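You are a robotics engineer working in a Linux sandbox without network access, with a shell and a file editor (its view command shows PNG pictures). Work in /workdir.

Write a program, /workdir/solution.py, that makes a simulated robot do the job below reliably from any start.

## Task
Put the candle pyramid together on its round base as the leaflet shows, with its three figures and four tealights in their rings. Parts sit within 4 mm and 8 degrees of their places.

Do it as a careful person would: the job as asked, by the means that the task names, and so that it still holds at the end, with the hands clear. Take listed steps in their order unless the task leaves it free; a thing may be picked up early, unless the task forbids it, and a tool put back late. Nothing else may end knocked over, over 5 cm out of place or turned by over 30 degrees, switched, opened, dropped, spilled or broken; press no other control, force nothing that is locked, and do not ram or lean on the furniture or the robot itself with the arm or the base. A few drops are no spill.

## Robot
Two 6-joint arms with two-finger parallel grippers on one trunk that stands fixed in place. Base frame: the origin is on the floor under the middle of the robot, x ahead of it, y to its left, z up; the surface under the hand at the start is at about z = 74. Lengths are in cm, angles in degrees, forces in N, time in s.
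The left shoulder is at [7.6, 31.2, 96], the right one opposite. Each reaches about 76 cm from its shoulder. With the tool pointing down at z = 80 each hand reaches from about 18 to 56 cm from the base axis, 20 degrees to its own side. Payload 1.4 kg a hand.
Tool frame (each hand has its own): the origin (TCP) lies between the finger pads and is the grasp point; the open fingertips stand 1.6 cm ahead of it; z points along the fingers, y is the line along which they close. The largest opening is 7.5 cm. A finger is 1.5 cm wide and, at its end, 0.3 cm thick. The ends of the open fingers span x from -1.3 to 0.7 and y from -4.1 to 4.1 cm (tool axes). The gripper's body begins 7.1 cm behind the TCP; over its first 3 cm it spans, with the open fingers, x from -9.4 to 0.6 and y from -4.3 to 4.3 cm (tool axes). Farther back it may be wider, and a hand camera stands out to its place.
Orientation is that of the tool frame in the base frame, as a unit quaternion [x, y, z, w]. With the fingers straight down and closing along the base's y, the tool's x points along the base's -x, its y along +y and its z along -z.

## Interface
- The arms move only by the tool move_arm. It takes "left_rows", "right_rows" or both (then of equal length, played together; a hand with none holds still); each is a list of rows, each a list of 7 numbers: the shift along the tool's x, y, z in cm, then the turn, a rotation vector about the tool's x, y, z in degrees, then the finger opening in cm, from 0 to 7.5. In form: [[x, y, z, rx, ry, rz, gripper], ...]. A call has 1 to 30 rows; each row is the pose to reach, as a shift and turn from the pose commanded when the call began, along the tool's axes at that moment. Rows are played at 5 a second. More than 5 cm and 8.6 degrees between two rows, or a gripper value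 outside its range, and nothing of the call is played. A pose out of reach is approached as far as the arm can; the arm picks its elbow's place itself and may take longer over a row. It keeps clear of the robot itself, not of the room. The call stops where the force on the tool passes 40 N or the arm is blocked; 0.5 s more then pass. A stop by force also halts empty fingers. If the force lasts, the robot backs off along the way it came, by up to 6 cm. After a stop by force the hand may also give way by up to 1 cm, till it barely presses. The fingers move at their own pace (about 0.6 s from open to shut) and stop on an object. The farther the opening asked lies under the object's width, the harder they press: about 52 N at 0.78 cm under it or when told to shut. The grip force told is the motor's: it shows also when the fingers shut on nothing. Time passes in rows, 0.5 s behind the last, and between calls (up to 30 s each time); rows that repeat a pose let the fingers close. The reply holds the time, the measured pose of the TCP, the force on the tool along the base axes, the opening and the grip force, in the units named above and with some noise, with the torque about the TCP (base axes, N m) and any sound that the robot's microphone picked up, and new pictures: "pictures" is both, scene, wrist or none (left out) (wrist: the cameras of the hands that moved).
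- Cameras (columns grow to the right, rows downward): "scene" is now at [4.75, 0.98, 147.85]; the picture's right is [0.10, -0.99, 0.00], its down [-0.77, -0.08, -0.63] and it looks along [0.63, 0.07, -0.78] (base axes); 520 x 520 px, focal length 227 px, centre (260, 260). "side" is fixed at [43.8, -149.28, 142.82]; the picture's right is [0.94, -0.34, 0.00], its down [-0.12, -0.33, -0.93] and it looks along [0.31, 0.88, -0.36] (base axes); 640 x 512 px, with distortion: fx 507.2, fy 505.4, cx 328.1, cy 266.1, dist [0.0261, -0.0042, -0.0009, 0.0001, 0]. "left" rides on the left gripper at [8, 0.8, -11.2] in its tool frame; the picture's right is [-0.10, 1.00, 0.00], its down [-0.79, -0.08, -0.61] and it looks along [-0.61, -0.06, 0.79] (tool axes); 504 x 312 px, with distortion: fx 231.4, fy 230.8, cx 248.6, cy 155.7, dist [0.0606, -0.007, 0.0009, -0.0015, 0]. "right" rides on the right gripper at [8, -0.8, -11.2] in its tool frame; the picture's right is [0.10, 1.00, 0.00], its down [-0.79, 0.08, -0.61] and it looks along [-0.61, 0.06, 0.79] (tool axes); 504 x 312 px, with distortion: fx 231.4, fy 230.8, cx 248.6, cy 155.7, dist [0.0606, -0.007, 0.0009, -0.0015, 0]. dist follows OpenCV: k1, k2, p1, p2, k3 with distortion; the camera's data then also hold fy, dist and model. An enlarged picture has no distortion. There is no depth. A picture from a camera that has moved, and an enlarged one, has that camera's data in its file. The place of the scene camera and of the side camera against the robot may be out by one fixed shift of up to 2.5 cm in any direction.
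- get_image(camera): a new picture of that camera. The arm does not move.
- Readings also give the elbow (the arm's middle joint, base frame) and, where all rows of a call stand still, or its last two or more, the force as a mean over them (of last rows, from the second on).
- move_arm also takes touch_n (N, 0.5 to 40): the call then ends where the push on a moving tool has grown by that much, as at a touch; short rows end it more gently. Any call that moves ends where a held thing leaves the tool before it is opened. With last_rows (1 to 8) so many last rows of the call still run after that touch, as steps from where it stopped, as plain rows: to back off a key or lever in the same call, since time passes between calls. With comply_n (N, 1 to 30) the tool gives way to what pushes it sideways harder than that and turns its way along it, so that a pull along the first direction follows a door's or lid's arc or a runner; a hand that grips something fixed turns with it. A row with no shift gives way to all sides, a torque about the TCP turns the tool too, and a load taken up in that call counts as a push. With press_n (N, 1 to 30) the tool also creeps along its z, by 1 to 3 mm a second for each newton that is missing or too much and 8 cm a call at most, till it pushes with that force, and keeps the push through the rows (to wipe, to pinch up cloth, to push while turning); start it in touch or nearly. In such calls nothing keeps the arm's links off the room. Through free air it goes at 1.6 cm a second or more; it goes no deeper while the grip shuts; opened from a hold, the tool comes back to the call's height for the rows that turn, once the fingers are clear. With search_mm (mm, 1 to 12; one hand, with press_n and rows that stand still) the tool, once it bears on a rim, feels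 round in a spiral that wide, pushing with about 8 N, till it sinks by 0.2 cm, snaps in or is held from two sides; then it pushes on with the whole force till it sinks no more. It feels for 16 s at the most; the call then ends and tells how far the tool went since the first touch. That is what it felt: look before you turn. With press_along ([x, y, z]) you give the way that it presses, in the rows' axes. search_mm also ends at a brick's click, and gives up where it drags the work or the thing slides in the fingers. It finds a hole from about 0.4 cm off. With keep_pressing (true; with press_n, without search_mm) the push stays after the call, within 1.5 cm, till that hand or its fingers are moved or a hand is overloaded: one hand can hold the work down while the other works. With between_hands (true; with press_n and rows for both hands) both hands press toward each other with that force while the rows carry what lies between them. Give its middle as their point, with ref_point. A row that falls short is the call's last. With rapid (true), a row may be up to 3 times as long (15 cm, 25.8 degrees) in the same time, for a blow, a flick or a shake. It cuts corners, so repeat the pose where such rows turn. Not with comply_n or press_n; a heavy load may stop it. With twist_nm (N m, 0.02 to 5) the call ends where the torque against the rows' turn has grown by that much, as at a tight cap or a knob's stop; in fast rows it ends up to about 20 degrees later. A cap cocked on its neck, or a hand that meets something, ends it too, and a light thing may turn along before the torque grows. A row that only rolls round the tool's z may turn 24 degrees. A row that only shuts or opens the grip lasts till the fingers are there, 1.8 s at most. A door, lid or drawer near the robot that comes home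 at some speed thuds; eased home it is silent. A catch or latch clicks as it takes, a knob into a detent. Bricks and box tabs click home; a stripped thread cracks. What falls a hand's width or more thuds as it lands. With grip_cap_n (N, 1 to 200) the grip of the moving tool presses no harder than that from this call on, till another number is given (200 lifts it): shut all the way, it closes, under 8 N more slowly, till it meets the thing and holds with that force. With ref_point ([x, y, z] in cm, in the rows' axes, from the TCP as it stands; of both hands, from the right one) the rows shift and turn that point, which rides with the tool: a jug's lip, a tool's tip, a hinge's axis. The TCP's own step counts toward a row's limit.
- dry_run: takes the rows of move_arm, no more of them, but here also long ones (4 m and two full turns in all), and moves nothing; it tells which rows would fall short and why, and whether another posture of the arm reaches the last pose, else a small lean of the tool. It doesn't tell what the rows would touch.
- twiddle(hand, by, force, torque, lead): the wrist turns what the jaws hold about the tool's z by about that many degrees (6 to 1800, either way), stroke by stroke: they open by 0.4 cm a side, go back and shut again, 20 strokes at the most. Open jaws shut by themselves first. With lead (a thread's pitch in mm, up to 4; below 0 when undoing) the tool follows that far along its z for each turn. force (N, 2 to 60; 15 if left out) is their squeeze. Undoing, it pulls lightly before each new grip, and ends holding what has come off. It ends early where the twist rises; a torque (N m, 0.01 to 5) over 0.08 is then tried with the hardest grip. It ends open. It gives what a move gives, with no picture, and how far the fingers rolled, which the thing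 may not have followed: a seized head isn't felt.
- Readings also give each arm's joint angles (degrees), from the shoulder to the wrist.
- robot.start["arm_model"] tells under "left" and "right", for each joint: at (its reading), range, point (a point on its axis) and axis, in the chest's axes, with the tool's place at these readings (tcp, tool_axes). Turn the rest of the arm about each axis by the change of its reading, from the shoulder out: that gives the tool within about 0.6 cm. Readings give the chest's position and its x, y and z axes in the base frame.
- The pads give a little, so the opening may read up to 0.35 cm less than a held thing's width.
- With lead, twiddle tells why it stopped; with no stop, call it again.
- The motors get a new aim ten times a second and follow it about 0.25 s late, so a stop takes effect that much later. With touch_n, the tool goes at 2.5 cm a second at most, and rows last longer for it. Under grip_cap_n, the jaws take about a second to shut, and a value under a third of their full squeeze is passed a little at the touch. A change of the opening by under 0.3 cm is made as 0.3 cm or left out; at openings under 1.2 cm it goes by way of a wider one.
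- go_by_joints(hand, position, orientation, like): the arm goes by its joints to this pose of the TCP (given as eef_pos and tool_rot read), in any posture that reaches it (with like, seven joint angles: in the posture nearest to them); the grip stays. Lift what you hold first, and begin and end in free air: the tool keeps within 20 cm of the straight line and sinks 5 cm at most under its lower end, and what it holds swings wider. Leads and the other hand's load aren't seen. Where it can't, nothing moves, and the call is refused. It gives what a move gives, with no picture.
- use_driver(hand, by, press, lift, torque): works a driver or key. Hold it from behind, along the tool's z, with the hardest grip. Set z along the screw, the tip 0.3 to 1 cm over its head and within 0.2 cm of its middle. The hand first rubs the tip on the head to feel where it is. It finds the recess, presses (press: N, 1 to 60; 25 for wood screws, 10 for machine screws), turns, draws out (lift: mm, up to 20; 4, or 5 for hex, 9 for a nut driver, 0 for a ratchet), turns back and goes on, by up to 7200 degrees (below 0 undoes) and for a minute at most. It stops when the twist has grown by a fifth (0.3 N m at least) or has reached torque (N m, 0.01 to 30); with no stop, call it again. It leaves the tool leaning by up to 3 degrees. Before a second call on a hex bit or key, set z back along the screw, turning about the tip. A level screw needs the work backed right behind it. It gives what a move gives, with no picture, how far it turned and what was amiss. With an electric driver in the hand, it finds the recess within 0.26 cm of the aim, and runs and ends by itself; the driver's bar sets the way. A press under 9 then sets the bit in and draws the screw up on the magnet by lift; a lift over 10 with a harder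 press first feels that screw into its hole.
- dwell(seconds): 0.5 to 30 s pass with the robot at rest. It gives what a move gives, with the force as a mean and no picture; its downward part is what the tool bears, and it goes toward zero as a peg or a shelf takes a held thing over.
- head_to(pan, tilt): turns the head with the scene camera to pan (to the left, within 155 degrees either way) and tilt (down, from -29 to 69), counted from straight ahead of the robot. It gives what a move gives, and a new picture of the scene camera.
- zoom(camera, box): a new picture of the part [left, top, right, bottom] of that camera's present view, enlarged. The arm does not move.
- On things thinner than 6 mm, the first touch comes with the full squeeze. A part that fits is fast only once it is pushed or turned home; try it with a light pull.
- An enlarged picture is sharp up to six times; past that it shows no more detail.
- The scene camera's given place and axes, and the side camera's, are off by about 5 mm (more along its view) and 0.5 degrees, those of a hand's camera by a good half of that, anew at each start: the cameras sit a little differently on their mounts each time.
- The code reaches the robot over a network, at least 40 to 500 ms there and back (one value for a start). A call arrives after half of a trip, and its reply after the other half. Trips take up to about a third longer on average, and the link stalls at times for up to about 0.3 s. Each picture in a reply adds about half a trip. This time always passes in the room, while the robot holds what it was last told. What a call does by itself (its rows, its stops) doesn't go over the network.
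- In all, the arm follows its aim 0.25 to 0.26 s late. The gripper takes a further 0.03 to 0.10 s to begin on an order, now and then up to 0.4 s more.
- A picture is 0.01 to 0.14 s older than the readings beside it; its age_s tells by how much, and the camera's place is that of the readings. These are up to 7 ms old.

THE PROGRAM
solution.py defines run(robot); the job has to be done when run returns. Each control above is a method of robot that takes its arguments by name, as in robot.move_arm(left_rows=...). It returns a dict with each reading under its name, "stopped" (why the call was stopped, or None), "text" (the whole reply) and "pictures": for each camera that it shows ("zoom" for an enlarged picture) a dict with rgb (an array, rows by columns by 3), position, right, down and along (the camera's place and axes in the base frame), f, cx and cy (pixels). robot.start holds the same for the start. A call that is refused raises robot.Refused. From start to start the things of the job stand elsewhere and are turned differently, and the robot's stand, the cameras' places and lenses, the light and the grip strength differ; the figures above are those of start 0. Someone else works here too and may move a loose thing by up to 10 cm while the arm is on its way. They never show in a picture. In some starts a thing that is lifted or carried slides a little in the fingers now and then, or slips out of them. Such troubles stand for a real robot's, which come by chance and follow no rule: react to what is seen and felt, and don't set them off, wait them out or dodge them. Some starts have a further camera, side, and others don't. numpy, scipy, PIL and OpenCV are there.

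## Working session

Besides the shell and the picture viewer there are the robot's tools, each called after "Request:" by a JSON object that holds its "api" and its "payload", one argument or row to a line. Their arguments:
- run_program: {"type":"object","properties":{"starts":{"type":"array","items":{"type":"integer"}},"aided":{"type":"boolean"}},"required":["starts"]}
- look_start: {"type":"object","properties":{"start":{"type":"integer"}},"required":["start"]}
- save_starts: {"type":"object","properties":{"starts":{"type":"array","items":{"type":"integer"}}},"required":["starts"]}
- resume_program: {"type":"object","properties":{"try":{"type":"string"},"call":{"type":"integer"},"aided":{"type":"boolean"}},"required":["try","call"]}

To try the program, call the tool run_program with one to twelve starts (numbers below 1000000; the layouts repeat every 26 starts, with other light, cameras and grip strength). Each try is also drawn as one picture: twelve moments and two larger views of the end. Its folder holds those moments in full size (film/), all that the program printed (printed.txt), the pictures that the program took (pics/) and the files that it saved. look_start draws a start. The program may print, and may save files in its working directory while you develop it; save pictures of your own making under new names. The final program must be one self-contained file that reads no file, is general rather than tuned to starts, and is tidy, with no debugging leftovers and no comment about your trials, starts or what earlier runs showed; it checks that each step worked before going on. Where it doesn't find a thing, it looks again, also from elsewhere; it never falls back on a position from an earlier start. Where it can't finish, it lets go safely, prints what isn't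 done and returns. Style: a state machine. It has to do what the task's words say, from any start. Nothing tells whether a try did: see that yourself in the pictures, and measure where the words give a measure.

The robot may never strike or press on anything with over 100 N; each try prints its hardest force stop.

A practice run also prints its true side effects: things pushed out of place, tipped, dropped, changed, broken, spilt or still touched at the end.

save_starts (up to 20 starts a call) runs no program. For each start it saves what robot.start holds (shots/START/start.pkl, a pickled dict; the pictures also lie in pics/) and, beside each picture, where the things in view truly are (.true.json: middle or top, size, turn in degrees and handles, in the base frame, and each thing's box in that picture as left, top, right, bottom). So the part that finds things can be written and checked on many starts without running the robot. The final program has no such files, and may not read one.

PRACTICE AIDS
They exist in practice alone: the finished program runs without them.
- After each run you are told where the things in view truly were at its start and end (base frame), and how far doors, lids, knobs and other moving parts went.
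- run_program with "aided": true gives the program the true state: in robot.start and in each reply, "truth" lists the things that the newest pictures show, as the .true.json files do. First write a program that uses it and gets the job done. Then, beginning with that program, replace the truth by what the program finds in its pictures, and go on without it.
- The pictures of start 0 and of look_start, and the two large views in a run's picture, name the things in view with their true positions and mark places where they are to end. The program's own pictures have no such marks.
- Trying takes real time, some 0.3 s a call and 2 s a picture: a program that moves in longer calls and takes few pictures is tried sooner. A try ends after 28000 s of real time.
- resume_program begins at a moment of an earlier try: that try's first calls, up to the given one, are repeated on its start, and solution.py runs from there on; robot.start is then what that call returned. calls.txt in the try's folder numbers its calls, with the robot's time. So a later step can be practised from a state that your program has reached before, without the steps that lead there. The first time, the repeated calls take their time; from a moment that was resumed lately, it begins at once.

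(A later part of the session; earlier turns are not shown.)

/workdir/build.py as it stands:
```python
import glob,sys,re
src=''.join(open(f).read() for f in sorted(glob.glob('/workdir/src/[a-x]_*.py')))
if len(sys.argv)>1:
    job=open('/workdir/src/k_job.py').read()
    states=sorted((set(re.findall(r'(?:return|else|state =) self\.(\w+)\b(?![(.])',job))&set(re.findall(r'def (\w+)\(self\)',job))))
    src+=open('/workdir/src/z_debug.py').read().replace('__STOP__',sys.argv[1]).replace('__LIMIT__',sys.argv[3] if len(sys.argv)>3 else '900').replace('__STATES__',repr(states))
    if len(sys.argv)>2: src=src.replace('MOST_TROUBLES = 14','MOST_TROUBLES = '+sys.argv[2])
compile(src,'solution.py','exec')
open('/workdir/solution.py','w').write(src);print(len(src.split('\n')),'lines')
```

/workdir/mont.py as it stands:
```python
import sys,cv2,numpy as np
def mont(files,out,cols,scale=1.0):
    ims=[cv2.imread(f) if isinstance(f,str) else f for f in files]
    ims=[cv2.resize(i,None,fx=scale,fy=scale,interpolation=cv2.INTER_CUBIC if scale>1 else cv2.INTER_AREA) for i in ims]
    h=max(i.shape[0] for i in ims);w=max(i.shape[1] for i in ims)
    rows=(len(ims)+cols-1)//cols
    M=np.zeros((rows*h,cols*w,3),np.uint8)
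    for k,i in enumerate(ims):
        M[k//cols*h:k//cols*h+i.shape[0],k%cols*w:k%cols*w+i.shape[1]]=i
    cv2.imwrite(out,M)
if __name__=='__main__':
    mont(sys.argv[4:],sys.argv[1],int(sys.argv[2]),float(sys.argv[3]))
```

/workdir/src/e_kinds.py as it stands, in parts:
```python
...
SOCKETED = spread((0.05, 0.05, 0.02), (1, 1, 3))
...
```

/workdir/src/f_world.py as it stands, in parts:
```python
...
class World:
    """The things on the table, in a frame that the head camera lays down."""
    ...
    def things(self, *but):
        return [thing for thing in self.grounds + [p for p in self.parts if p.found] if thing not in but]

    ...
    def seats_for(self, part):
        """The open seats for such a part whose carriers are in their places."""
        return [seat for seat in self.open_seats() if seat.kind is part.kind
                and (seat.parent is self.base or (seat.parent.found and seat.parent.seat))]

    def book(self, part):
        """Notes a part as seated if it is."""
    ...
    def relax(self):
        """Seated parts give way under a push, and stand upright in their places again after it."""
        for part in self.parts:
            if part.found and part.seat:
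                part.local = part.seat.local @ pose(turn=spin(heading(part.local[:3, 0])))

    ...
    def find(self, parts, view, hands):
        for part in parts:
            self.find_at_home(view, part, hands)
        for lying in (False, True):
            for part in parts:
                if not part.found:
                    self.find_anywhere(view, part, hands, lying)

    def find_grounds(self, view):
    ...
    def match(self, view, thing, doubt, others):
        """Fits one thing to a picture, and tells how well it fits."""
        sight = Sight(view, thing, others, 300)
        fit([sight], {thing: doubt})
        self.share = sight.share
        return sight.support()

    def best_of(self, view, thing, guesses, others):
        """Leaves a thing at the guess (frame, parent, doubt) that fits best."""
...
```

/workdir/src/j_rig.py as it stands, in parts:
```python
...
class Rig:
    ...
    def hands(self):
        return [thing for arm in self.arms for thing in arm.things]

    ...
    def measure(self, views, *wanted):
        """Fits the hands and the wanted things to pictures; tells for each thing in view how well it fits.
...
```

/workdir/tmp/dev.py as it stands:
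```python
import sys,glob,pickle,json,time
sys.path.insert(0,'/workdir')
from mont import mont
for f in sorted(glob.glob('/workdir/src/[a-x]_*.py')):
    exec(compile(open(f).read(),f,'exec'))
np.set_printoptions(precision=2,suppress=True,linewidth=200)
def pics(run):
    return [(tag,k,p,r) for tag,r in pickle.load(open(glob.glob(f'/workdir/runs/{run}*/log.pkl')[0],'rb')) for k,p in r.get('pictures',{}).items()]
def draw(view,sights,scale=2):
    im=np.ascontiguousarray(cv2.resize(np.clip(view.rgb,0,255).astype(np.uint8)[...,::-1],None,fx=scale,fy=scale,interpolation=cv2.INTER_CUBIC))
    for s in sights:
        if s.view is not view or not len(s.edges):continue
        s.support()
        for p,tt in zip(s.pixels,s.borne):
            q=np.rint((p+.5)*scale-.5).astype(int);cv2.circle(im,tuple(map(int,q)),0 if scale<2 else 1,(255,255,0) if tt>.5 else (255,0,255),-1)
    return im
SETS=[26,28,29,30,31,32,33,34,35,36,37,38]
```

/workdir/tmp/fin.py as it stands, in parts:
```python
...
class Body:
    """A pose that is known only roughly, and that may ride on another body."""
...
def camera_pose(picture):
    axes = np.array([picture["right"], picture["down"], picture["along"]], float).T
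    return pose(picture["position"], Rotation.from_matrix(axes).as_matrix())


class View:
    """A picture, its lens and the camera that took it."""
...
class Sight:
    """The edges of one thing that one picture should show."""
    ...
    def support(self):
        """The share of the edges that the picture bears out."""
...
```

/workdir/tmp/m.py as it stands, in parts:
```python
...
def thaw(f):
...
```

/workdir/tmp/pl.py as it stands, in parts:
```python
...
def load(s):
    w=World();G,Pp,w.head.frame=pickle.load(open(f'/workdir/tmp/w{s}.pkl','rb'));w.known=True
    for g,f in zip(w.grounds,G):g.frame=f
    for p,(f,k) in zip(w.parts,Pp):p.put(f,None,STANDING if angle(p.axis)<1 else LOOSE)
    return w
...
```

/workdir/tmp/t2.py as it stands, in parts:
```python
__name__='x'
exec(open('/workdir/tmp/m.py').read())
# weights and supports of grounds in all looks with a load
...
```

```bash
cd /workdir; for s in 27 29 31 33; do echo == $s; grep -E "APPROACH|Trouble|FAULT|BACK_OFF|TEXT|SEARCH|PUT_ASIDE|base \[|Error|File|RELEASE" runs/019_start$s/printed.txt | cut -c1-200; done; sed -n '/^\[228\] 497/,$p' runs/019_start27/printed.txt | head -20 | cut -c1-200
```

```text
== 27
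    base [51.83  6.12 74.  ] spin(59,22,t0) turn(55,35,t0) pill(53,22,t0) pill(47,23,t0) cros(65,30,t0) fan (63,-27,t0) teal(58,-11,t0) teal(45,-36,t0) teal(42,-20,t0) teal(49,-12,t0) snow(47,33,t0) f
FAULT part believed elsewhere
[16] 71s cpu 23 APPROACH tealight at [44.88 -8.89 75.  ] tilt 0 left hold -45/38 
Trouble: the tealight is not where it was.
    base [51.84  6.15 74.  ] spin(59,23,t0) turn(55,35,t0) pill(53,23,t0) pill(47,23,t0) cros(65,31,t0) fan (63,-27,t0) teal(58,-11,t0) teal(45,-36,t0) teal(42,-20,t0) teal(49,-12,t0) snow(47,33,t0) f
[25] 102s cpu 30 APPROACH tealight at [ 41.95 -19.59  75.  ] tilt 0 left hold -53/38 
FAULT base believed elsewhere
Trouble: the tealight or its seat does not show where it should.
    base [51.87  6.19 74.  ] spin(59,23,t0) turn(55,35,t0) pill(53,23,t0) pill(47,23,t0) cros(65,31,t0) fan (63,-27,t0) teal(58,-11,t0) teal(45,-36,t0) teal(20,50,t38) teal(49,-12,t0) snow(47,33,t0) f
[56] 182s cpu 39 BACK_OFF 
[66] 199s cpu 40 BACK_OFF 
[76] 213s cpu 41 RELEASE 
[80] 219s cpu 43 APPROACH tealight at [ 45.13 -36.04  74.  ] tilt 0 right hold 0/38 
FAULT slide
[123] 299s cpu 50 BACK_OFF 
[134] 314s cpu 51 RELEASE 
[138] 320s cpu 53 APPROACH tealight at [ 57.56 -11.29  75.  ] tilt 0 right hold 22/30 
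FAULT drop at [52.85  2.15 82.46]
Trouble: the tealight slipped out of the fingers.
    base [51.82  6.17 74.  ] spin(59,23,t0) turn(55,35,t0) pill(53,23,t0) pill(47,23,t0) cros(65,30,t0) fan (63,-27,t0) teal(53,2,t0) teal* teal* teal(49,-12,t0) snow(47,33,t0) fir(48,27,t0) fir(37,34
[156] 354s cpu 60 APPROACH tealight at [ 48.89 -12.37  75.  ] tilt 0 right hold 30/30 
[180] 400s cpu 64 RELEASE 
[184] 405s cpu 66 APPROACH tealight at [52.66  1.91 75.8 ] tilt 0 left hold -68/30 
[206] 446s cpu 70 RELEASE 
[210] 452s cpu 72 APPROACH spindle at [59.03 22.52 75.11] tilt 0 left hold -8/35 
FAULT drop at [58.64 22.62 78.07]
Trouble: the spindle slipped out of the fingers.
    base [51.85  6.15 74.01] spin(58,14,t94) turn(55,35,t0) pill(53,23,t0) pill(47,23,t0) cros(65,31,t0) fan (63,-27,t0) teal* teal* teal* teal* snow(47,33,t0) fir(48,27,t0) fir(37,34,t0)
Trouble: no hand can bring the spindle to its place.
[228] 497s cpu 88 SEARCH 
== 29
    base [51.9  -1.06 74.  ] spin(60,16,t0) turn(56,29,t0) pill(54,16,t0) pill(48,16,t0) cros(67,24,t0) fan (63,-27,t0) teal(43,-19,t0) teal(50,-19,t0) teal(48,-28,t0) teal(44,-39,t0) snow(46,23,t0) f
FAULT part believed elsewhere
[16] 73s cpu 25 APPROACH tealight at [ 43.54 -24.75  75.  ] tilt 0 right hold 0/38 
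Trouble: the tealight is not where it was.
    base [51.91 -1.04 74.  ] spin(60,16,t0) turn(56,29,t0) pill(54,16,t0) pill(48,16,t0) cros(67,24,t0) fan (63,-27,t0) teal(43,-19,t0) teal(50,-19,t0) teal(48,-28,t0) teal(44,-39,t0) snow(46,23,t0) f
[24] 98s cpu 31 APPROACH tealight at [ 43.46 -18.93  75.  ] tilt 0 right hold 15/38 
FAULT base believed elsewhere
Trouble: the tealight or its seat does not show where it should.
    base [51.83 -1.11 74.  ] spin(60,16,t0) turn(56,29,t0) pill(54,16,t0) pill(48,16,t0) cros(67,24,t0) fan (63,-27,t0) teal(18,-50,t41) teal(50,-19,t0) teal(48,-28,t0) teal(44,-39,t0) snow(46,23,t0) 
[63] 184s cpu 41 BACK_OFF 
[77] 202s cpu 42 RELEASE 
[81] 207s cpu 45 APPROACH tealight at [ 47.54 -28.34  75.  ] tilt 0 right hold 0/30 
FAULT slide
[104] 251s cpu 50 RELEASE 
[108] 257s cpu 53 APPROACH tealight at [ 50.37 -18.93  75.  ] tilt 0 right hold 8/20 
FAULT drop at [49.91 -5.83 82.18]
[121] 278s cpu 55 PUT_ASIDE 
Trouble: there is no place to set the tealight down.
Trouble: the tealight slipped out of the fingers.
    base [51.88 -1.03 73.99] spin(60,16,t0) turn(56,29,t0) pill(54,16,t0) pill(48,16,t0) cros(67,24,t0) fan (63,-27,t0) teal* teal(50,-6,t0) teal* teal(44,-39,t0) snow(46,23,t0) fir(53,21,t0) fir(45,3
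[126] 293s cpu 61 APPROACH tealight at [ 43.62 -39.33  74.  ] tilt 0 right hold -67/20 
[157] 345s cpu 66 RELEASE 
[161] 351s cpu 67 APPROACH tealight at [50.33 -5.8  75.8 ] tilt 0 left hold -30/30 
[189] 397s cpu 73 RELEASE 
[193] 403s cpu 74 APPROACH spindle at [60.28 15.97 75.12] tilt 0 left hold -15/35 
FAULT drop at [59.92 16.05 78.19]
Trouble: the spindle slipped out of the fingers.
    base [51.92 -1.05 74.  ] spin(61,16,t100) turn(56,29,t0) pill(54,16,t0) pill(48,16,t0) cros(67,24,t0) fan (63,-27,t0) teal* teal* teal* teal* snow(46,23,t0) fir(53,21,t0) fir(45,36,t0)
Trouble: no hand can bring the spindle to its place.
[211] 457s cpu 98 SEARCH 
[213] 472s cpu 100 APPROACH spindle at [63.38 14.42 75.  ] tilt 0 left hold -30/45 
Trouble: the spindle is not where it was.
    base [51.93 -1.08 74.  ] spin(64,13,t96) turn(56,29,t0) pill(54,16,t0) pill(48,16,t0) cros(67,24,t0) fan (63,-27,t0) teal* teal* teal* teal* snow(46,23,t0) fir(53,21,t0) fir(45,36,t0)
Trouble: no hand can bring the spindle to its place.
[220] 501s cpu 116 SEARCH 
Trouble: no hand can bring the spindle to its place.
[222] 530s cpu 135 SEARCH 
Trouble: no hand can bring the spindle to its place.
[224] 557s cpu 150 SEARCH 
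Trouble: no hand can bring the spindle to its place.
== 31
    base [52.89  7.88 74.  ] spin(61,26,t0) turn(57,38,t0) pill(49,26,t0) pill(55,26,t0) cros(68,33,t0) fan (63,-17,t0) teal(45,-17,t0) teal(48,-29,t23) teal(44,-10,t0) teal(51,-10,t0) snow(49,37,t0) 
FAULT part believed elsewhere
[16] 71s cpu 23 APPROACH tealight at [40.46 -6.51 75.  ] tilt 0 left hold -45/20 
Trouble: the tealight is not where it was.
    base [52.87  7.84 74.  ] spin(61,26,t0) turn(57,38,t0) pill(49,26,t0) pill(55,26,t0) cros(68,33,t0) fan (63,-17,t0) teal(45,-17,t0) teal(48,-29,t23) teal(44,-10,t0) teal(51,-10,t0) snow(49,37,t0) 
[24] 103s cpu 31 APPROACH tealight at [51.44 -9.99 75.  ] tilt 0 left hold -45/30 
FAULT base believed elsewhere
Trouble: the tealight or its seat does not show where it should.
    base [52.69  8.02 74.  ] spin(61,26,t0) turn(57,38,t0) pill(49,26,t0) pill(55,26,t0) cros(68,34,t0) fan (63,-17,t0) teal(45,-17,t0) teal(48,-29,t23) teal(44,-10,t0) teal(19,50,t31) snow(49,37,t0) 
[63] 189s cpu 42 RELEASE 
[67] 195s cpu 45 APPROACH tealight at [ 44.5  -17.24  75.  ] tilt 0 left hold -53/30 
FAULT slide
[106] 257s cpu 51 RELEASE 
[110] 263s cpu 54 APPROACH tealight at [58.69  2.18 76.05] tilt 6 left hold -37/36 
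[152] 325s cpu 59 BACK_OFF 
[163] 338s cpu 61 RELEASE 
[167] 344s cpu 63 APPROACH tealight at [ 44.42 -10.1   75.  ] tilt 0 right hold 30/30 
FAULT drop at [45.67 -7.39 78.81]
Trouble: the tealight slipped out of the fingers.
    base [52.74  7.97 74.01] spin(61,26,t0) turn(57,38,t0) pill(49,26,t0) pill(55,26,t0) cros(68,34,t0) fan (63,-17,t0) teal* teal(48,-29,t23) teal(45,-8,t0) teal* snow(49,37,t0) fir(51,49,t0) fir(45,
[190] 381s cpu 70 APPROACH tealight at [45.44 -7.58 75.  ] tilt 0 left hold -45/30 
[217] 426s cpu 75 RELEASE 
[221] 431s cpu 76 APPROACH tealight at [ 47.86 -28.58  74.74] tilt 23 right hold -53/3 
[247] 476s cpu 80 RELEASE 
[251] 481s cpu 81 APPROACH spindle at [60.84 25.92 75.11] tilt 0 left hold -3/35 
FAULT drop at [58.71 19.47 81.47]
Trouble: the spindle slipped out of the fingers.
    base [52.72  8.04 74.01] spin(59,20,t0) turn(57,38,t0) pill(49,26,t0) pill(55,26,t0) cros(68,34,t0) fan (63,-17,t0) teal* teal* teal* teal* snow(49,37,t0) fir(51,49,t0) fir(45,26,t0)
[268] 515s cpu 87 APPROACH spindle at [58.56 19.61 74.  ] tilt 0 left hold -15/25 
[290] 556s cpu 90 RELEASE 
== 33
    base [53.18 -0.9  74.  ] spin(61,16,t0) turn(57,29,t0) pill(49,16,t0) pill(55,16,t0) cros(68,24,t0) fan (62,-27,t0) teal(45,-19,t0) teal(45,-26,t0) teal(52,-19,t0) teal(48,-33,t0) snow(48,31,t0) f
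FAULT part believed elsewhere
[16] 72s cpu 22 APPROACH tealight at [ 44.23 -29.72  75.  ] tilt 0 right hold -8/38 
Trouble: the tealight is not where it was.
    base [53.17 -0.95 74.  ] spin(61,16,t0) turn(57,29,t0) pill(49,16,t0) pill(55,16,t0) cros(68,24,t0) fan (62,-27,t0) teal(45,-19,t0) teal(45,-26,t0) teal(52,-19,t0) teal(48,-33,t0) snow(48,31,t0) f
[24] 99s cpu 29 APPROACH tealight at [ 44.93 -18.88  75.  ] tilt 0 right hold 15/38 
FAULT base believed elsewhere
Trouble: the tealight or its seat does not show where it should.
    base [53.08 -0.98 74.  ] spin(61,16,t0) turn(57,29,t0) pill(49,16,t0) pill(55,16,t0) cros(68,24,t0) fan (62,-27,t0) teal(19,-50,t41) teal(45,-26,t0) teal(52,-19,t0) teal(48,-33,t0) snow(48,31,t0) 
[60] 185s cpu 38 RELEASE 
[64] 192s cpu 41 APPROACH tealight at [ 45.02 -26.11  75.  ] tilt 0 right hold 7/20 
FAULT slide
[89] 240s cpu 46 RELEASE 
[93] 247s cpu 49 APPROACH tealight at [ 48.16 -33.38  75.  ] tilt 0 right hold -8/20 
FAULT drop at [ 52.24 -10.02  82.24]
Trouble: the tealight slipped out of the fingers.
    base [53.1  -0.94 74.  ] spin(61,16,t0) turn(57,29,t0) pill(49,16,t0) pill(55,16,t0) cros(68,24,t0) fan (62,-27,t0) teal* teal* teal(52,-19,t0) teal(50,-12,t94) snow(48,31,t0) fir(48,37,t0) fir(49
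[110] 292s cpu 67 APPROACH tealight at [ 51.88 -18.78  75.  ] tilt 0 right hold 15/20 
[136] 346s cpu 71 RELEASE 
Trouble: no hand can bring the tealight to its place.
[140] 362s cpu 83 SEARCH 
[143] 378s cpu 86 APPROACH tealight at [52.   -7.75 75.8 ] tilt 0 left hold -45/30 
Trouble: the tealight is not where it was.
    base [53.11 -0.94 74.01] spin(61,16,t0) turn(57,29,t0) pill(49,16,t0) pill(55,16,t0) cros(68,24,t0) fan (62,-27,t0) teal* teal* teal* teal(50,-12,t94) snow(48,31,t0) fir(48,37,t0) fir(49,22,t0)
Trouble: no hand can bring the tealight to its place.
[151] 408s cpu 101 SEARCH 
[153] 419s cpu 104 APPROACH tealight at [52.01 -7.85 75.8 ] tilt 0 right hold -7/30 
Trouble: the tealight is not where it was.
    base [53.08 -0.88 74.01] spin(61,16,t0) turn(57,29,t0) pill(49,16,t0) pill(55,16,t0) cros(68,24,t0) fan (62,-27,t0) teal* teal* teal* teal(50,-11,t94) snow(48,31,t0) fir(48,37,t0) fir(49,22,t0)
Trouble: no hand can bring the tealight to its place.
[161] 452s cpu 119 SEARCH 
[163] 463s cpu 121 APPROACH tealight at [52.23 -7.68 75.8 ] tilt 0 right hold -22/10 
Trouble: no hand can bring the tealight to its place.
[166] 483s cpu 132 SEARCH 
[169] 499s cpu 135 APPROACH tealight at [51.98 -7.76 75.8 ] tilt 0 right hold -15/10 
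Trouble: the tealight is not where it was.
    base [53.03 -0.91 74.01] spin(61,16,t0) turn(57,29,t0) pill(49,16,t0) pill(55,16,t0) cros(68,24,t0) fan (62,-27,t0) teal* teal* teal* teal(50,-11,t93) snow(48,31,t0) fir(48,37,t0) fir(49,22,t0)
Trouble: no hand can bring the tealight to its place.
[228] 497s cpu 88 SEARCH 
    [230] look L 0.08/0.4 ba 78 br 89 br 85
Not done: a turntable is not in its place.
Not done: a fir is not in its place.
Not done: a fir is not in its place.
Not done: a snowman is not in its place.
Not done: a pillar is not in its place.
Not done: a pillar is not in its place.
Not done: a cross beam is not in its place.
Not done: a fan wheel is not in its place.
                                                                                                                                                                                                        
END calls 230 pictures 92 time 508 cpu 89 troubles 6 open 8
```

```bash
cd /workdir && cat tmp/m.py; python mont.py tmp/o.png 2 1.3 runs/019_start27/m0230.jpg runs/019_start33/m0143.jpg runs/019_start29/m0213.jpg runs/019_start29/m0215.jpg
```

```text
exec(open('/workdir/tmp/dev.py').read())
class _R: start=pickle.load(open('/workdir/shots/3/start.pkl','rb'));Refused=KeyError
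def thaw(f):
    d=pickle.load(open(f,'rb'));rig=Rig(_R);w=rig.world;w.known=True;w.head.frame=d['head']
    B=w.grounds+w.parts+[a.tool for a in rig.arms]
    for t,(l,p,db,fo,se) in zip(B,d['things']):
        t.local,t.parent,t.doubt=l,None if p is None else B[p],db
        if isinstance(t,Part):t.found,t.seat=fo,None if se is None else w.seats[se]
    for a,s in zip(rig.arms,d['arms']):
        for k in('error','covariance','read','aim','gap','opening','lag','width'):setattr(a,k,s[k])
        a.tool.local,a.camera.local,a.load=s['tool'],s['camera'],None if s['load'] is None else B[s['load']]
        for fi,side in zip(a.things,(-1,1)):fi.local=pose((0,side*a.gap/2,0))
    V=[]
    for v in d['views']:
        q=View.__new__(View);q.camera=rig.arms[v['arm']].camera;q.rgb=cv2.imdecode(v['rgb'],1).astype(np.float32)
        q.focal,q.centre,q.dist,q.maps=v['focal'],v['centre'],v['dist'],{};q.size=np.array(q.rgb.shape[1::-1]);V.append(q)
    return rig,V
if __name__=='__main__':
    import faulthandler;faulthandler.dump_traceback_later(10,exit=True)
    for f in sys.argv[1:]:
        rig,V=thaw(f);t0=time.time();print({getattr(t,'kind',None) and t.kind.name:round(v,2) for t,v in rig.measure(V).items()},time.time()-t0)
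```

View /workdir/tmp/o.png

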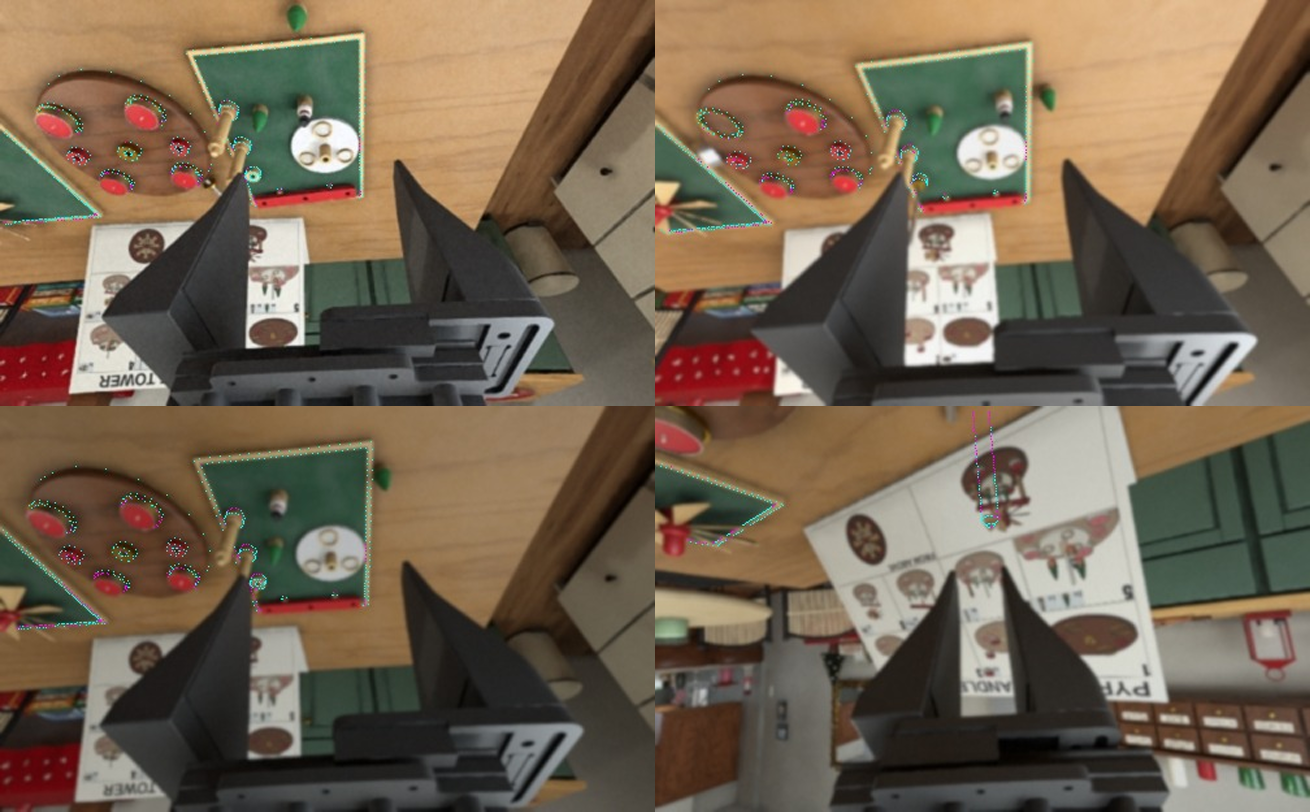

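```bash
cd /workdir && cat src/a_geom.py src/b_vision.py src/d_fit.py
```

```text
"""Puts the candle pyramid together with two arms.

Every part is known by its shape. The head camera finds the parts, and the hand cameras measure them
again close up, since the arms are soft and do not stand where their readings say. A state machine
takes the steps in the leaflet's order and checks each one. Lengths are in cm.
"""
from collections import Counter

import cv2
import numpy as np
from scipy.linalg import block_diag
from scipy.spatial import ConvexHull
from scipy.spatial.distance import cdist
from scipy.spatial.transform import Rotation

UP = np.array([0.0, 0.0, 1.0])
TABLE = 74.0


# ---------------------------------------------------------------- geometry

def norm(v):
    return float(np.linalg.norm(v))


def unit(v):
    return np.asarray(v, float) / (np.linalg.norm(v, axis=-1, keepdims=True) + 1e-12)


def rot(vector):
    return cv2.Rodrigues(np.array(vector, float))[0]


def rotvec(matrix):
    return Rotation.from_matrix(matrix).as_rotvec()


def spin(degrees):
    return rot(UP * np.radians(degrees))


def pitch(degrees):
    return rot([0, np.radians(degrees), 0])


def pose(place=(0, 0, 0), turn=None):
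    frame = np.eye(4)
    frame[:3, 3] = place
    if turn is not None:
        frame[:3, :3] = turn
    return frame


def inv(frame):
    return np.linalg.inv(frame)


def apply(frame, points):
    """Points in a frame, or in each of a stack of frames."""
    points = np.asarray(points, float)
    place = frame[..., :3, 3] if points.ndim == 1 else frame[..., None, :3, 3]
    return points @ np.swapaxes(frame[..., :3, :3], -1, -2) + place


def moved(frame, six):
    """The frame shifted, and turned about its origin, along the world's axes."""
    return pose(frame[:3, 3] + six[:3], rot(six[3:]) @ frame[:3, :3])


def offset(a, b):
    """The six numbers that move frame a to frame b."""
    return np.r_[b[:3, 3] - a[:3, 3], rotvec(b[:3, :3] @ a[:3, :3].T)]


def shifted(frame, by):
    frame = frame.copy()
    frame[..., :3, 3] += by
    return frame


def between(a, b, stride, turn=7.0):
    """Frames on the straight way from a to b, at most stride cm and turn degrees apart."""
    six = offset(a, b)
    count = int(max(norm(six[:3]) / stride, np.degrees(norm(six[3:])) / turn)) + 1
    return [moved(a, six * (k + 1) / count) for k in range(count)]


def swing(a, b):
    """The shortest rotation that takes direction a to direction b."""
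    a, b = unit(a), unit(b)
    return rot(unit(np.cross(a, b)) * np.arctan2(norm(np.cross(a, b)), a @ b))


def angle(a, b=UP):
    return float(np.degrees(np.arccos(np.clip(unit(a) @ unit(b), -1, 1))))


def heading(v):
    return float(np.degrees(np.arctan2(v[1], v[0])))


def wrap(degrees, period=360.0):
    return (degrees + period / 2) % period - period / 2


def tool_turn(azimuth, lean):
    """Fingers leaning forward from straight down, closing along a level line."""
    return spin(azimuth) @ pitch(-lean) @ np.diag([-1.0, 1.0, -1.0])


def spread(shifts, turns, axes=np.eye(3), lever=(0, 0, 0)):
    """A pose's covariance, from deviations (cm, degrees) along axes about a pivot that lies lever behind it."""
    root = block_diag(axes * shifts, axes * np.radians(turns))
    root[:3] += np.cross(root[3:].T, lever).T
    return root @ root.T


class Body:
    """A pose that is known only roughly, and that may ride on another body."""

    def __init__(self, local, parent=None):
        self.local, self.parent = local, parent

    @property
    def frame(self):
        return self.local if self.parent is None else self.parent.frame @ self.local

    @frame.setter
    def frame(self, frame):
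        self.local = frame if self.parent is None else inv(self.parent.frame) @ frame

    @property
    def place(self):
        return self.frame[:3, 3]

    def ride(self, parent):
        frame, self.parent = self.frame, parent
        self.frame = frame

    def follows(self, body):
        return self is body or (self.parent is not None and self.parent.follows(body))


# ---------------------------------------------------------------- pictures

PLAIN, BRASS, RED, FELT, GREEN, WHITE, WOOD, DARK = range(8)
# For each material: which way the logarithms of red, green and blue change at an edge into it.
CUES = np.array([[0, 0, 0], [0.2, 1.0, -1.0], [1.0, -0.8, -0.2], [-0.9, 1.0, -0.1], [-0.9, 1.3, -0.4],
                 [0.1, 0.3, 0.6], [0, 0, 0], [-0.4, -0.3, -0.3]], np.float32)
# For each material: the usual range of log(red / green), and of log(green / blue).
TINTS = np.array([[-9, 9, -9, 9], [0, 0.45, 0.5, 9], [0.65, 9, -9, 0.5], [-9, -0.1, -9, 9], [-9, -0.25, 0.45, 9],
                  [-0.15, 0.2, -0.15, 0.22], [0, 0.45, 0.2, 0.9], [-0.3, 0.3, -0.3, 0.35]], np.float32)
DIRECTIONS = 12


def likeness(logs, tint):
    """How well colours agree with a material's tint, from 0 to 1."""
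    warm, yellow = logs[..., 0] - logs[..., 1], logs[..., 1] - logs[..., 2]
    miss = (np.maximum(np.maximum(tint[..., 0] - warm, warm - tint[..., 1]), 0)
            + np.maximum(np.maximum(tint[..., 2] - yellow, yellow - tint[..., 3]), 0))
    return np.maximum(1 - 4 * miss, 0.1)


def camera_pose(picture):
    axes = np.array([picture["right"], picture["down"], picture["along"]], float).T
    return pose(picture["position"], Rotation.from_matrix(axes).as_matrix())


class View:
    """A picture, its lens and the camera that took it."""

    def __init__(self, picture, camera):
        self.camera, self.read = camera, camera_pose(picture)
        self.rgb = cv2.GaussianBlur(np.asarray(picture["rgb"], np.float32), (0, 0), 0.7)
        self.focal = np.array([picture["f"], picture.get("fy", picture["f"])], float)
        self.centre = np.array([picture["cx"], picture["cy"]], float) - 0.5
        self.dist = np.array(picture.get("dist", np.zeros(5)), float)
        self.size = np.array(self.rgb.shape[1::-1])
        self.maps = {}

    def project(self, points):
        points = apply(inv(self.camera.frame), points)
        depth = np.maximum(points[..., 2], 0.5)
        x, y = points[..., 0] / depth, points[..., 1] / depth
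        k1, k2, p1, p2, k3 = self.dist
        r2 = np.minimum(x * x + y * y, 3.0)
        radial = 1 + r2 * (k1 + r2 * (k2 + r2 * k3))
        return np.stack([x * radial + 2 * p1 * x * y + p2 * (r2 + 2 * x * x),
                         y * radial + 2 * p2 * x * y + p1 * (r2 + 2 * y * y)], -1) * self.focal + self.centre

    def inside(self, pixels, margin=2):
        return np.all((pixels >= margin) & (pixels < self.size - 1 - margin), -1)

    def shows(self, points):
        frame = self.camera.frame
        return self.inside(self.project(points)) & ((points - frame[:3, 3]) @ frame[:3, 2] > 3)

    def colours(self, pixels):
        return cv2.remap(self.rgb, pixels.astype(np.float32), None, cv2.INTER_LINEAR, borderMode=cv2.BORDER_REPLICATE)

    def evidence(self, cue, step):
        """For each direction, a map of how much an edge of the material shows within step pixels."""
        if (cue, step) not in self.maps:
            if step:
                size = 2 * (step // 2) + 1
                maps = [cv2.blur(cv2.dilate(m, np.ones((size, size))), (size, size)) for m in self.evidence(cue, 0)]
            else:
                maps = self.edge_maps(cue)
            self.maps[cue, step] = np.stack(maps)
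        return self.maps[cue, step]

    def edge_maps(self, cue):
        logs = cv2.GaussianBlur(np.log(self.rgb + 12), (0, 0), 0.6)
        signed = CUES[cue].any()
        grey = logs @ (CUES[cue] if signed else np.float32([0.7, 0.4, 0.3]))
        size, way = cv2.cartToPolar(cv2.Sobel(grey, -1, 1, 0) / -2, cv2.Sobel(grey, -1, 0, 1) / -2)
        tinted = cv2.dilate(likeness(logs, TINTS[cue]), np.ones((5, 5)))
        strength = (255 * tinted * size ** 2 / (size ** 2 + 0.2 ** 2)).astype(np.uint8)
        way = (way * (255 / 2 / np.pi) + 0.5).astype(np.uint8)
        maps = []
        for k in range(DIRECTIONS):
            agree = np.cos(2 * np.pi * (np.arange(256) / 255 - k / DIRECTIONS))
            agree = (255 * (np.maximum(agree, 0) if signed else agree) ** 6).astype(np.uint8)
            maps.append(cv2.multiply(strength, cv2.LUT(way, agree), scale=1 / 255))
        return maps


# ---------------------------------------------------------------- fitting shapes to pictures

class Sight:
    """The edges of one thing that one picture should show."""

    def __init__(self, view, thing, others=(), most=700):
        self.view, self.thing, self.others, self.most = view, thing, others, most
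        self.sample()

    def sample(self):
        frame, eye = self.thing.frame, self.view.camera.place
        edges = self.thing.shape.edges(apply(inv(frame), eye))
        self.whole = edges[:, 10].sum()
        edges = edges[self.view.shows(apply(frame, edges[:, :3]))]
        self.every = 1 + len(edges) // self.most
        edges = edges[::self.every]
        for thing in {self.thing, *self.others}:
            into = inv(thing.frame)
            edges = edges[~thing.shape.hides(apply(into, eye), apply(into @ frame, edges[:, :3]))]
        self.edges, self.cue = edges, edges[:, 9].astype(int)
        self.share = self.every * edges[:, 10].sum() / self.whole
        self.project()

    def project(self):
        frame = self.thing.frame
        self.points = apply(frame, self.edges[:, :3])
        self.pixels = self.view.project(self.points)
        self.slope = np.stack([self.view.project(self.points + 0.01 * e) - self.pixels for e in np.eye(3)], -1) / 0.01
        along, inward = (np.einsum("npk,nk->np", self.slope, self.edges[:, k:k + 3] @ frame[:3, :3].T) for k in (3, 6))
        self.normal = unit(along[:, ::-1] * (1, -1))
        self.normal *= np.where(np.sum(self.normal * inward, 1) > 0, -1, 1)[:, None]
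        apart = np.linalg.norm(along, axis=1) * self.thing.shape.grain * self.every
        self.weight = self.edges[:, 10] * np.clip(apart / 2, 0.05, 1)

    def flow(self, body):
        """How the pixels move when a body is moved."""
        sign = int(self.thing.follows(body)) - int(self.view.camera.follows(body))
        return sign * np.concatenate([self.slope, np.cross((self.points - body.place)[:, None], self.slope)], -1)

    def search(self, reach):
        """Place and strength of the colour edges that cross each point's normal within reach pixels."""
        steps = np.arange(-int(reach) - 3, int(reach) + 4, dtype=float)
        line = self.pixels[:, None] + steps[:, None] * self.normal[:, None]
        sideways = self.normal[:, None, ::-1] * (1, -1)
        colour = sum(self.view.colours(line + k * sideways) for k in (-1, 0, 1)) / 3
        slope = np.linalg.norm(colour[:, 2:] - colour[:, :-2], axis=2)
        before, here, after = slope[:, :-2], slope[:, 1:-1], slope[:, 2:]
        peak = (here >= before) & (here > after)
        places = steps[2:-2] + np.where(peak, 0.5 * (before - after) / np.minimum(before + after - 2 * here, -1e-6), 0)
        logs = np.log(colour + 12)
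        change = logs[:, :-4] - logs[:, 4:]
        size, told = np.linalg.norm(change, axis=2), np.einsum("nkc,nc->nk", change, CUES[self.cue])
        size = np.where(CUES[self.cue].any(1)[:, None], np.maximum(told, 0.3 * np.minimum(size, 0.5)), np.minimum(size, 0.6))
        tinted = likeness(logs[:, :-4], TINTS[self.cue][:, None])
        return places, peak * tinted * size ** 2 / (size ** 2 + 0.2 ** 2) * self.view.inside(line[:, 2:-2], 1)

    def support(self):
        """The share of the edges that the picture bears out."""
        if not len(self.edges):
            return 0.0
        self.project()
        places, strength = self.search(4)
        blur = max(1.0, 0.025 * np.median(np.linalg.norm(self.slope[:, 0], axis=1)))
        self.borne = np.minimum(np.max(strength * np.exp(-0.5 * (places / blur) ** 2), 1) / 0.4, 1)
        return float(self.weight @ self.borne / (self.weight.sum() + 3))

    def score(self, shifts, step):
        """The coarse evidence for each of many sets of pixel shifts (points by sets by 2)."""
        spots = np.rint(self.pixels[:, None] + shifts).astype(np.int32)
        columns, rows = np.clip(spots[..., 0], 0, self.view.size[0] - 1), np.clip(spots[..., 1], 0, self.view.size[1] - 1)
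        ways = np.rint(np.arctan2(self.normal[:, 1], self.normal[:, 0]) / 2 / np.pi * DIRECTIONS).astype(int) % DIRECTIONS
        seen = np.zeros(columns.shape, np.float32)
        for cue in np.unique(self.cue):
            these = self.cue == cue
            seen[these] = self.view.evidence(cue, step)[ways[these, None], rows[these], columns[these]]
        return self.weight @ np.where((columns == spots[..., 0]) & (rows == spots[..., 1]), seen / 255, 0.3)


def scan(sights, body, doubt, tries=2500):
    """Tries a body all over its doubt and leaves it where the pictures agree best."""
    sights = [s for s in sights if len(s.edges) and s.flow(body).any()]
    root, coarse = np.linalg.cholesky(doubt), np.inf
    for _ in range(4 if sights else 0):
        for sight in sights:
            sight.project()
        flows = [s.flow(body) @ root for s in sights]
        mean = sum(np.einsum("n,npa,npb->ab", s.weight, f, f) for s, f in zip(sights, flows))
        values, axes = np.linalg.eigh(mean / sum(s.weight.sum() for s in sights))
        reach = 2.8 * np.sqrt(np.maximum(values, 1e-9))
        if reach.max() < 4:
            break
        step = next((s for s in (2, 4, 6, 10, 16) if np.prod(2 * (reach // s) + 1) < 2 * tries), 26)
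        if step >= coarse:
            break
        coarse, span = step, np.minimum(reach // step, (1, 1, 2, 3, 6, 6) if step == 26 else 99)
        grid = np.stack(np.meshgrid(*[np.arange(-n, n + 1) * step / r for n, r in zip(span, reach)]), -1).reshape(-1, 6)
        grid = grid[np.linalg.norm(grid, axis=1) <= 1]
        score = sum(s.score(np.swapaxes(f @ (2.8 * axes @ grid.T), 1, 2), step) for s, f in zip(sights, flows))
        best = grid[np.argmax(score * (1 - 0.12 * np.sum(grid ** 2, 1)))]
        body.frame = moved(body.frame, 2.8 * root @ axes @ best)
        root = root @ axes * np.minimum(1.5 * step / reach, 1)
        if step <= 4:
            break


def fit(sights, doubts, blurs=(3.0, 1.8, 1.2, 0.8), scanned=None):
    """Moves the doubted bodies till the edges lie on the pictures; returns the doubts that are left.

    The scanned bodies, all if none are named, are first looked for all over their doubt.
    """
    bodies = list(doubts)
    before = [Body(body.local, body.parent) for body in bodies]
    for body in bodies if scanned is None else scanned:
        scan(sights, body, doubts[body])
    prior = block_diag(*[np.linalg.inv(doubts[body]) for body in bodies])
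    information, total = prior, np.hstack([offset(was.frame, body.frame) for was, body in zip(before, bodies)])
    for level, blur in enumerate(blurs):
        for sight in sights:
            sight.sample() if level == 1 else sight.project()
        seen = [s for s in sights if len(s.edges)]
        if not seen:
            break
        places, strength = map(np.vstack, zip(*[s.search(3 * blur + 1) for s in seen]))
        slope = np.vstack([np.hstack([np.einsum("np,npk->nk", s.normal, s.flow(b)) for b in bodies]) for s in seen])
        weight = np.hstack([s.weight for s in seen]) / (2 * blur) ** 2
        step = np.zeros(len(prior))
        for _ in range(8):
            gaps = places - (slope @ step)[:, None]
            odds = strength * np.exp(-0.5 * (gaps / blur) ** 2)
            trust = weight / (odds.sum(1) + 0.15)
            information = prior + slope.T @ (slope * (trust * odds.sum(1))[:, None])
            step += 1.4 * np.linalg.solve(information, slope.T @ (trust * np.sum(odds * gaps, 1)) - prior @ (total + step))
        for body, six in zip(bodies, step.reshape(-1, 6)):
            body.frame = moved(body.frame, six)
        total += step
    left = np.linalg.inv(information)
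    return {body: left[6 * k:6 * k + 6, 6 * k:6 * k + 6] for k, body in enumerate(bodies)}
```

```bash
cd /workdir && python build.py && cat tmp/dev.py | head -20 && cat > tmp/fp.py <<'EOF'
exec(open('/workdir/tmp/m.py').read().split("if __name__")[0])
for f in sys.argv[1:]:
    rig,V=thaw(f);w=rig.world;rig.measure(V);v=V[0]
    for p in w.parts:
        was=p.found,p.seat,p.local,p.parent,p.doubt
        s0=w.match(v,p,p.doubt,w.things()+rig.hands()) if p.found else -1
        sh=w.share if p.found else 0
        if not p.found:
            w.find([p],v,rig.hands())
            s=Sight(v,p,w.things()+rig.hands(),300)
            print(f[-20:],'LOST',p.kind.name,p.found,bool(p.seat),p.place,round(s.support(),2),round(s.share,2),round(s.weight.sum()))
        else: print('    ',p.kind.name,bool(p.seat),round(s0,2),round(sh,2),end=';')
        p.found,p.seat,p.local,p.parent,p.doubt=was
    print()
EOF
OMP_NUM_THREADS=1 timeout 200 python tmp/fp.py runs/019_start27/m0230.pkl runs/019_start33/m0143.pkl runs/019_start29/m0213.pkl
```

```text
1795 lines
import sys,glob,pickle,json,time
sys.path.insert(0,'/workdir')
from mont import mont
for f in sorted(glob.glob('/workdir/src/[a-x]_*.py')):
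    exec(compile(open(f).read(),f,'exec'))
np.set_printoptions(precision=2,suppress=True,linewidth=200)
def pics(run):
    return [(tag,k,p,r) for tag,r in pickle.load(open(glob.glob(f'/workdir/runs/{run}*/log.pkl')[0],'rb')) for k,p in r.get('pictures',{}).items()]
def draw(view,sights,scale=2):
    im=np.ascontiguousarray(cv2.resize(np.clip(view.rgb,0,255).astype(np.uint8)[...,::-1],None,fx=scale,fy=scale,interpolation=cv2.INTER_CUBIC))
    for s in sights:
        if s.view is not view or not len(s.edges):continue
        s.support()
        for p,tt in zip(s.pixels,s.borne):
            q=np.rint((p+.5)*scale-.5).astype(int);cv2.circle(im,tuple(map(int,q)),0 if scale<2 else 1,(255,255,0) if tt>.5 else (255,0,255),-1)
    return im
SETS=[26,28,29,30,31,32,33,34,35,36,37,38]
19_start27/m0230.pkl LOST spindle True True [51.84  6.21 75.91] 0.56 0.8 96
     turntable False 0.85 0.93;     pillar False 0.71 0.45;     pillar False 0.79 0.7;     cross beam False 0.72 0.85;     fan wheel False 0.8 0.13;     tealight True 0.93 0.81;     tealight True 0.93 0.79;     tealight True 0.95 0.8;     tealight True 0.95 0.81;     snowman False 0.7 0.55;     fir False 0.7 0.7;     fir False 0.7 0.55;
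     spindle False 0.73 0.76;     turntable False 0.78 0.96;     pillar False 0.67 0.69;     pillar False 0.61 0.37;     cross beam False 0.68 0.85;     fan wheel False 0.84 0.44;     tealight True 0.93 0.8;     tealight True 0.9 0.79;     tealight True 0.93 0.81;19_start33/m0143.pkl LOST tealight True False [52.   -7.75 75.8 ] 0.61 1.0 82
     snowman False 0.61 0.55;     fir False 0.79 0.69;     fir False 0.67 0.71;
19_start29/m0213.pkl LOST spindle True False [63.39 14.4  75.  ] 0.6 0.3 26
     turntable False 0.82 0.93;     pillar False 0.77 0.37;     pillar False 0.67 0.69;     cross beam False 0.68 0.85;     fan wheel False 0.79 0.47;     tealight True 0.95 0.8;     tealight True 0.9 0.8;     tealight True 0.91 0.79;     tealight True 0.92 0.81;     snowman False 0.64 0.54;     fir False 0.63 0.74;     fir False 0.68 0.6;
```

```bash
cd /workdir && ls runs/018_start87/pics | head -12; cat runs/018_start87/pics/*zoom.json | head -c 900; cat > tmp/hs.py <<'EOF'
exec(open('/workdir/tmp/dev.py').read())
from PIL import Image
def overview(run,k=0):
    js=[f for f in sorted(glob.glob(run+'/pics/*zoom.json'))]
    tiles=[]
    for f in js:
        d=json.load(open(f))
        if d['position'][2]>140:
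            d['rgb']=np.array(Image.open(f[:-5]+'.png').convert('RGB'));tiles.append(d)
    tiles=tiles[3*k:3*k+3] if k>=0 else tiles[-3:]
    left,middle,right=(np.float32(t['rgb']) for t in tiles)
    left *= np.median(middle[:, :3]) / np.median(left[:, -3:])
    right *= np.median(middle[:, -3:]) / np.median(right[:, :3])
    return {**tiles[0],'rgb':np.hstack([left,middle,right])}
if __name__=='__main__':
  for run in sys.argv[1:]:
    pic=overview(run);w=World();view=View(pic,Body(camera_pose(pic),w.head));w.find_grounds(view)
    out=[]
    for p in (w.spindle,w.parts[2],w.parts[4],w.parts[6]):
        out.append((p.kind.name,[round(w.best_of(view,p,[(s.frame,s.parent,SOCKETED)],w.things()),2) for s in w.seats_for(p)]))
    print(run,out,flush=True)
EOF
OMP_NUM_THREADS=1 timeout 250 python tmp/hs.py runs/018_start* runs/019_start* runs/015_start*
```

```text
000_left.json
000_left.png
000_right.json
000_right.png
000_scene.json
000_scene.png
000_side.json
000_side.png
002_left.json
002_left.png
003_zoom.json
003_zoom.png
{"position": [12.04, 41.07, 111.13], "right": [0.0957, 0.9954, 0.0094], "down": [0.7874, -0.0814, 0.611], "along": [0.609, -0.051, -0.7915], "f": 709.5, "cx": 251.7, "cy": 210.2, "age_s": 0.02}{"position": [11.96, -40.87, 110.94], "right": [-0.0989, 0.9951, -0.0093], "down": [0.7879, 0.0841, 0.61], "along": [0.6077, 0.053, -0.7923], "f": 716.7, "cx": 253.3, "cy": 206.2, "age_s": 0.029}{"position": [3.49, 0.02, 146.47], "right": [0.0016, -1.0, 0.0], "down": [-0.8663, -0.0014, -0.4995], "along": [0.4995, 0.0008, -0.8663], "f": 903.3, "cx": 820.0, "cy": 280.0, "age_s": 0.053}{"position": [3.49, 0.02, 146.47], "right": [0.0016, -1.0, 0.0], "down": [-0.8663, -0.0014, -0.4995], "along": [0.4995, 0.0008, -0.8663], "f": 903.3, "cx": 300.0, "cy": 280.0, "age_s":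 0.054}{"position": [3.49, 0.02, 146.47], "right": [0.0016, -1.0, 0.0], "down": [-0.8663, -0.0014, -0.4995], "along": [0.4995, 0.0008, -0runs/018_start63 [('spindle', [0.4]), ('pillar', [0.33, 0.41]), ('cross beam', [0.14]), ('tealight', [0.28, 0.32, 0.42, 0.4])]
runs/018_start64 [('spindle', [0.34]), ('pillar', [0.27, 0.3]), ('cross beam', [0.11]), ('tealight', [0.25, 0.28, 0.39, 0.27])]
runs/018_start80 [('spindle', [0.34]), ('pillar', [0.41, 0.18]), ('cross beam', [0.11]), ('tealight', [0.3, 0.28, 0.34, 0.32])]
runs/018_start87 [('spindle', [0.32]), ('pillar', [0.28, 0.23]), ('cross beam', [0.09]), ('tealight', [0.23, 0.26, 0.27, 0.29])]
runs/019_start27 [('spindle', [0.31]), ('pillar', [0.33, 0.22]), ('cross beam', [0.11]), ('tealight', [0.22, 0.25, 0.39, 0.29])]
runs/019_start29 [('spindle', [0.3]), ('pillar', [0.31, 0.27]), ('cross beam', [0.11]), ('tealight', [0.27, 0.3, 0.39, 0.29])]
runs/019_start31 [('spindle', [0.38]), ('pillar', [0.35, 0.27]), ('cross beam', [0.15]), ('tealight', [0.3, 0.27, 0.35, 0.34])]
runs/019_start33 [('spindle', [0.36]), ('pillar', [0.31, 0.35]), ('cross beam', [0.08]), ('tealight', [0.32, 0.29, 0.34, 0.32])]
runs/015_start0 [('spindle', [0.37]), ('pillar', [0.38, 0.25]), ('cross beam', [0.11]), ('tealight', [0.26, 0.26, 0.41, 0.4])]
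runs/015_start54 [('spindle', [0.34]), ('pillar', [0.4, 0.19]), ('cross beam', [0.11]), ('tealight', [0.3, 0.28, 0.35, 0.37])]
runs/015_start56 [('spindle', [0.4]), ('pillar', [0.3, 0.32]), ('cross beam', [0.11]), ('tealight', [0.28, 0.31, 0.41, 0.37])]
runs/015_start61 [('spindle', [0.33]), ('pillar', [0.33, 0.21]), ('cross beam', [0.11]), ('tealight', [0.26, 0.27, 0.35, 0.29])]
```

```bash
cd /workdir && cat > tmp/hs2.py <<'EOF'
exec(open('/workdir/tmp/hs.py').read().split("if __name__")[0])
exec(open('/workdir/tmp/m.py').read().split("if __name__")[0].split('\n',1)[1])
for run in sys.argv[1:]:
    rig,V=thaw(sorted(glob.glob(run+'/m*.pkl'))[-1]);w=rig.world;rig.measure(V,w.parts[5]);w.book(w.parts[5])
    pic=overview(run,-1);view=View(pic,Body(camera_pose(pic),w.head));w.relax();w.find_grounds(view)
    out=[]
    for p in w.parts:
        was=p.local;sh=Sight(view,p,w.things()).share;s=w.match(view,p,p.doubt,w.things());p.local=was
        out.append('%s %.2f/%.2f'%(p.kind.name[:3],s,sh))
    print(run[5:],' '.join(out),flush=True)
EOF
OMP_NUM_THREADS=1 timeout 250 python tmp/hs2.py runs/018_start* runs/015_start0 runs/015_start56
```

```text
018_start63 spi 0.00/0.00 tur 0.90/0.55 pil 0.88/0.45 pil 0.85/0.44 cro 0.84/0.54 fan 0.90/0.81 tea 0.94/0.83 tea 0.89/0.83 tea 0.85/0.18 tea 0.90/0.19 sno 0.56/0.38 fir 0.66/0.34 fir 0.63/0.32
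018_start64 spi 0.50/0.01 tur 0.90/0.56 pil 0.85/0.46 pil 0.89/0.47 cro 0.88/0.58 fan 0.87/0.81 tea 0.94/0.83 tea 0.80/0.12 tea 0.82/0.11 tea 0.95/0.82 sno 0.68/0.42 fir 0.62/0.24 fir 0.59/0.33
018_start80 spi 0.77/0.08 tur 0.87/0.58 pil 0.88/0.48 pil 0.87/0.43 cro 0.87/0.61 fan 0.90/0.82 tea 0.70/0.14 tea 0.92/0.82 tea 0.95/0.82 tea 0.67/0.09 sno 0.63/0.48 fir 0.49/0.17 fir 0.34/0.21
018_start87 spi 0.84/0.11 tur 0.90/0.58 pil 0.87/0.47 pil 0.89/0.49 cro 0.82/0.59 fan 0.89/0.82 tea 0.84/0.18 tea 0.91/0.82 tea 0.73/0.10 tea 0.94/0.82 sno 0.63/0.49 fir 0.49/0.11 fir 0.32/0.29
015_start0 spi 0.37/0.01 tur 0.91/0.55 pil 0.88/0.46 pil 0.89/0.43 cro 0.86/0.58 fan 0.88/0.81 tea 0.90/0.18 tea 0.84/0.17 tea 0.92/0.83 tea 0.94/0.82 sno 0.59/0.44 fir 0.65/0.38 fir 0.59/0.20
015_start56 spi 0.00/0.00 tur 0.89/0.56 pil 0.86/0.46 pil 0.88/0.46 cro 0.83/0.56 fan 0.86/0.82 tea 0.89/0.16 tea 0.94/0.83 tea 0.96/0.82 tea 0.85/0.16 sno 0.56/0.38 fir 0.66/0.31 fir 0.66/0.35
```

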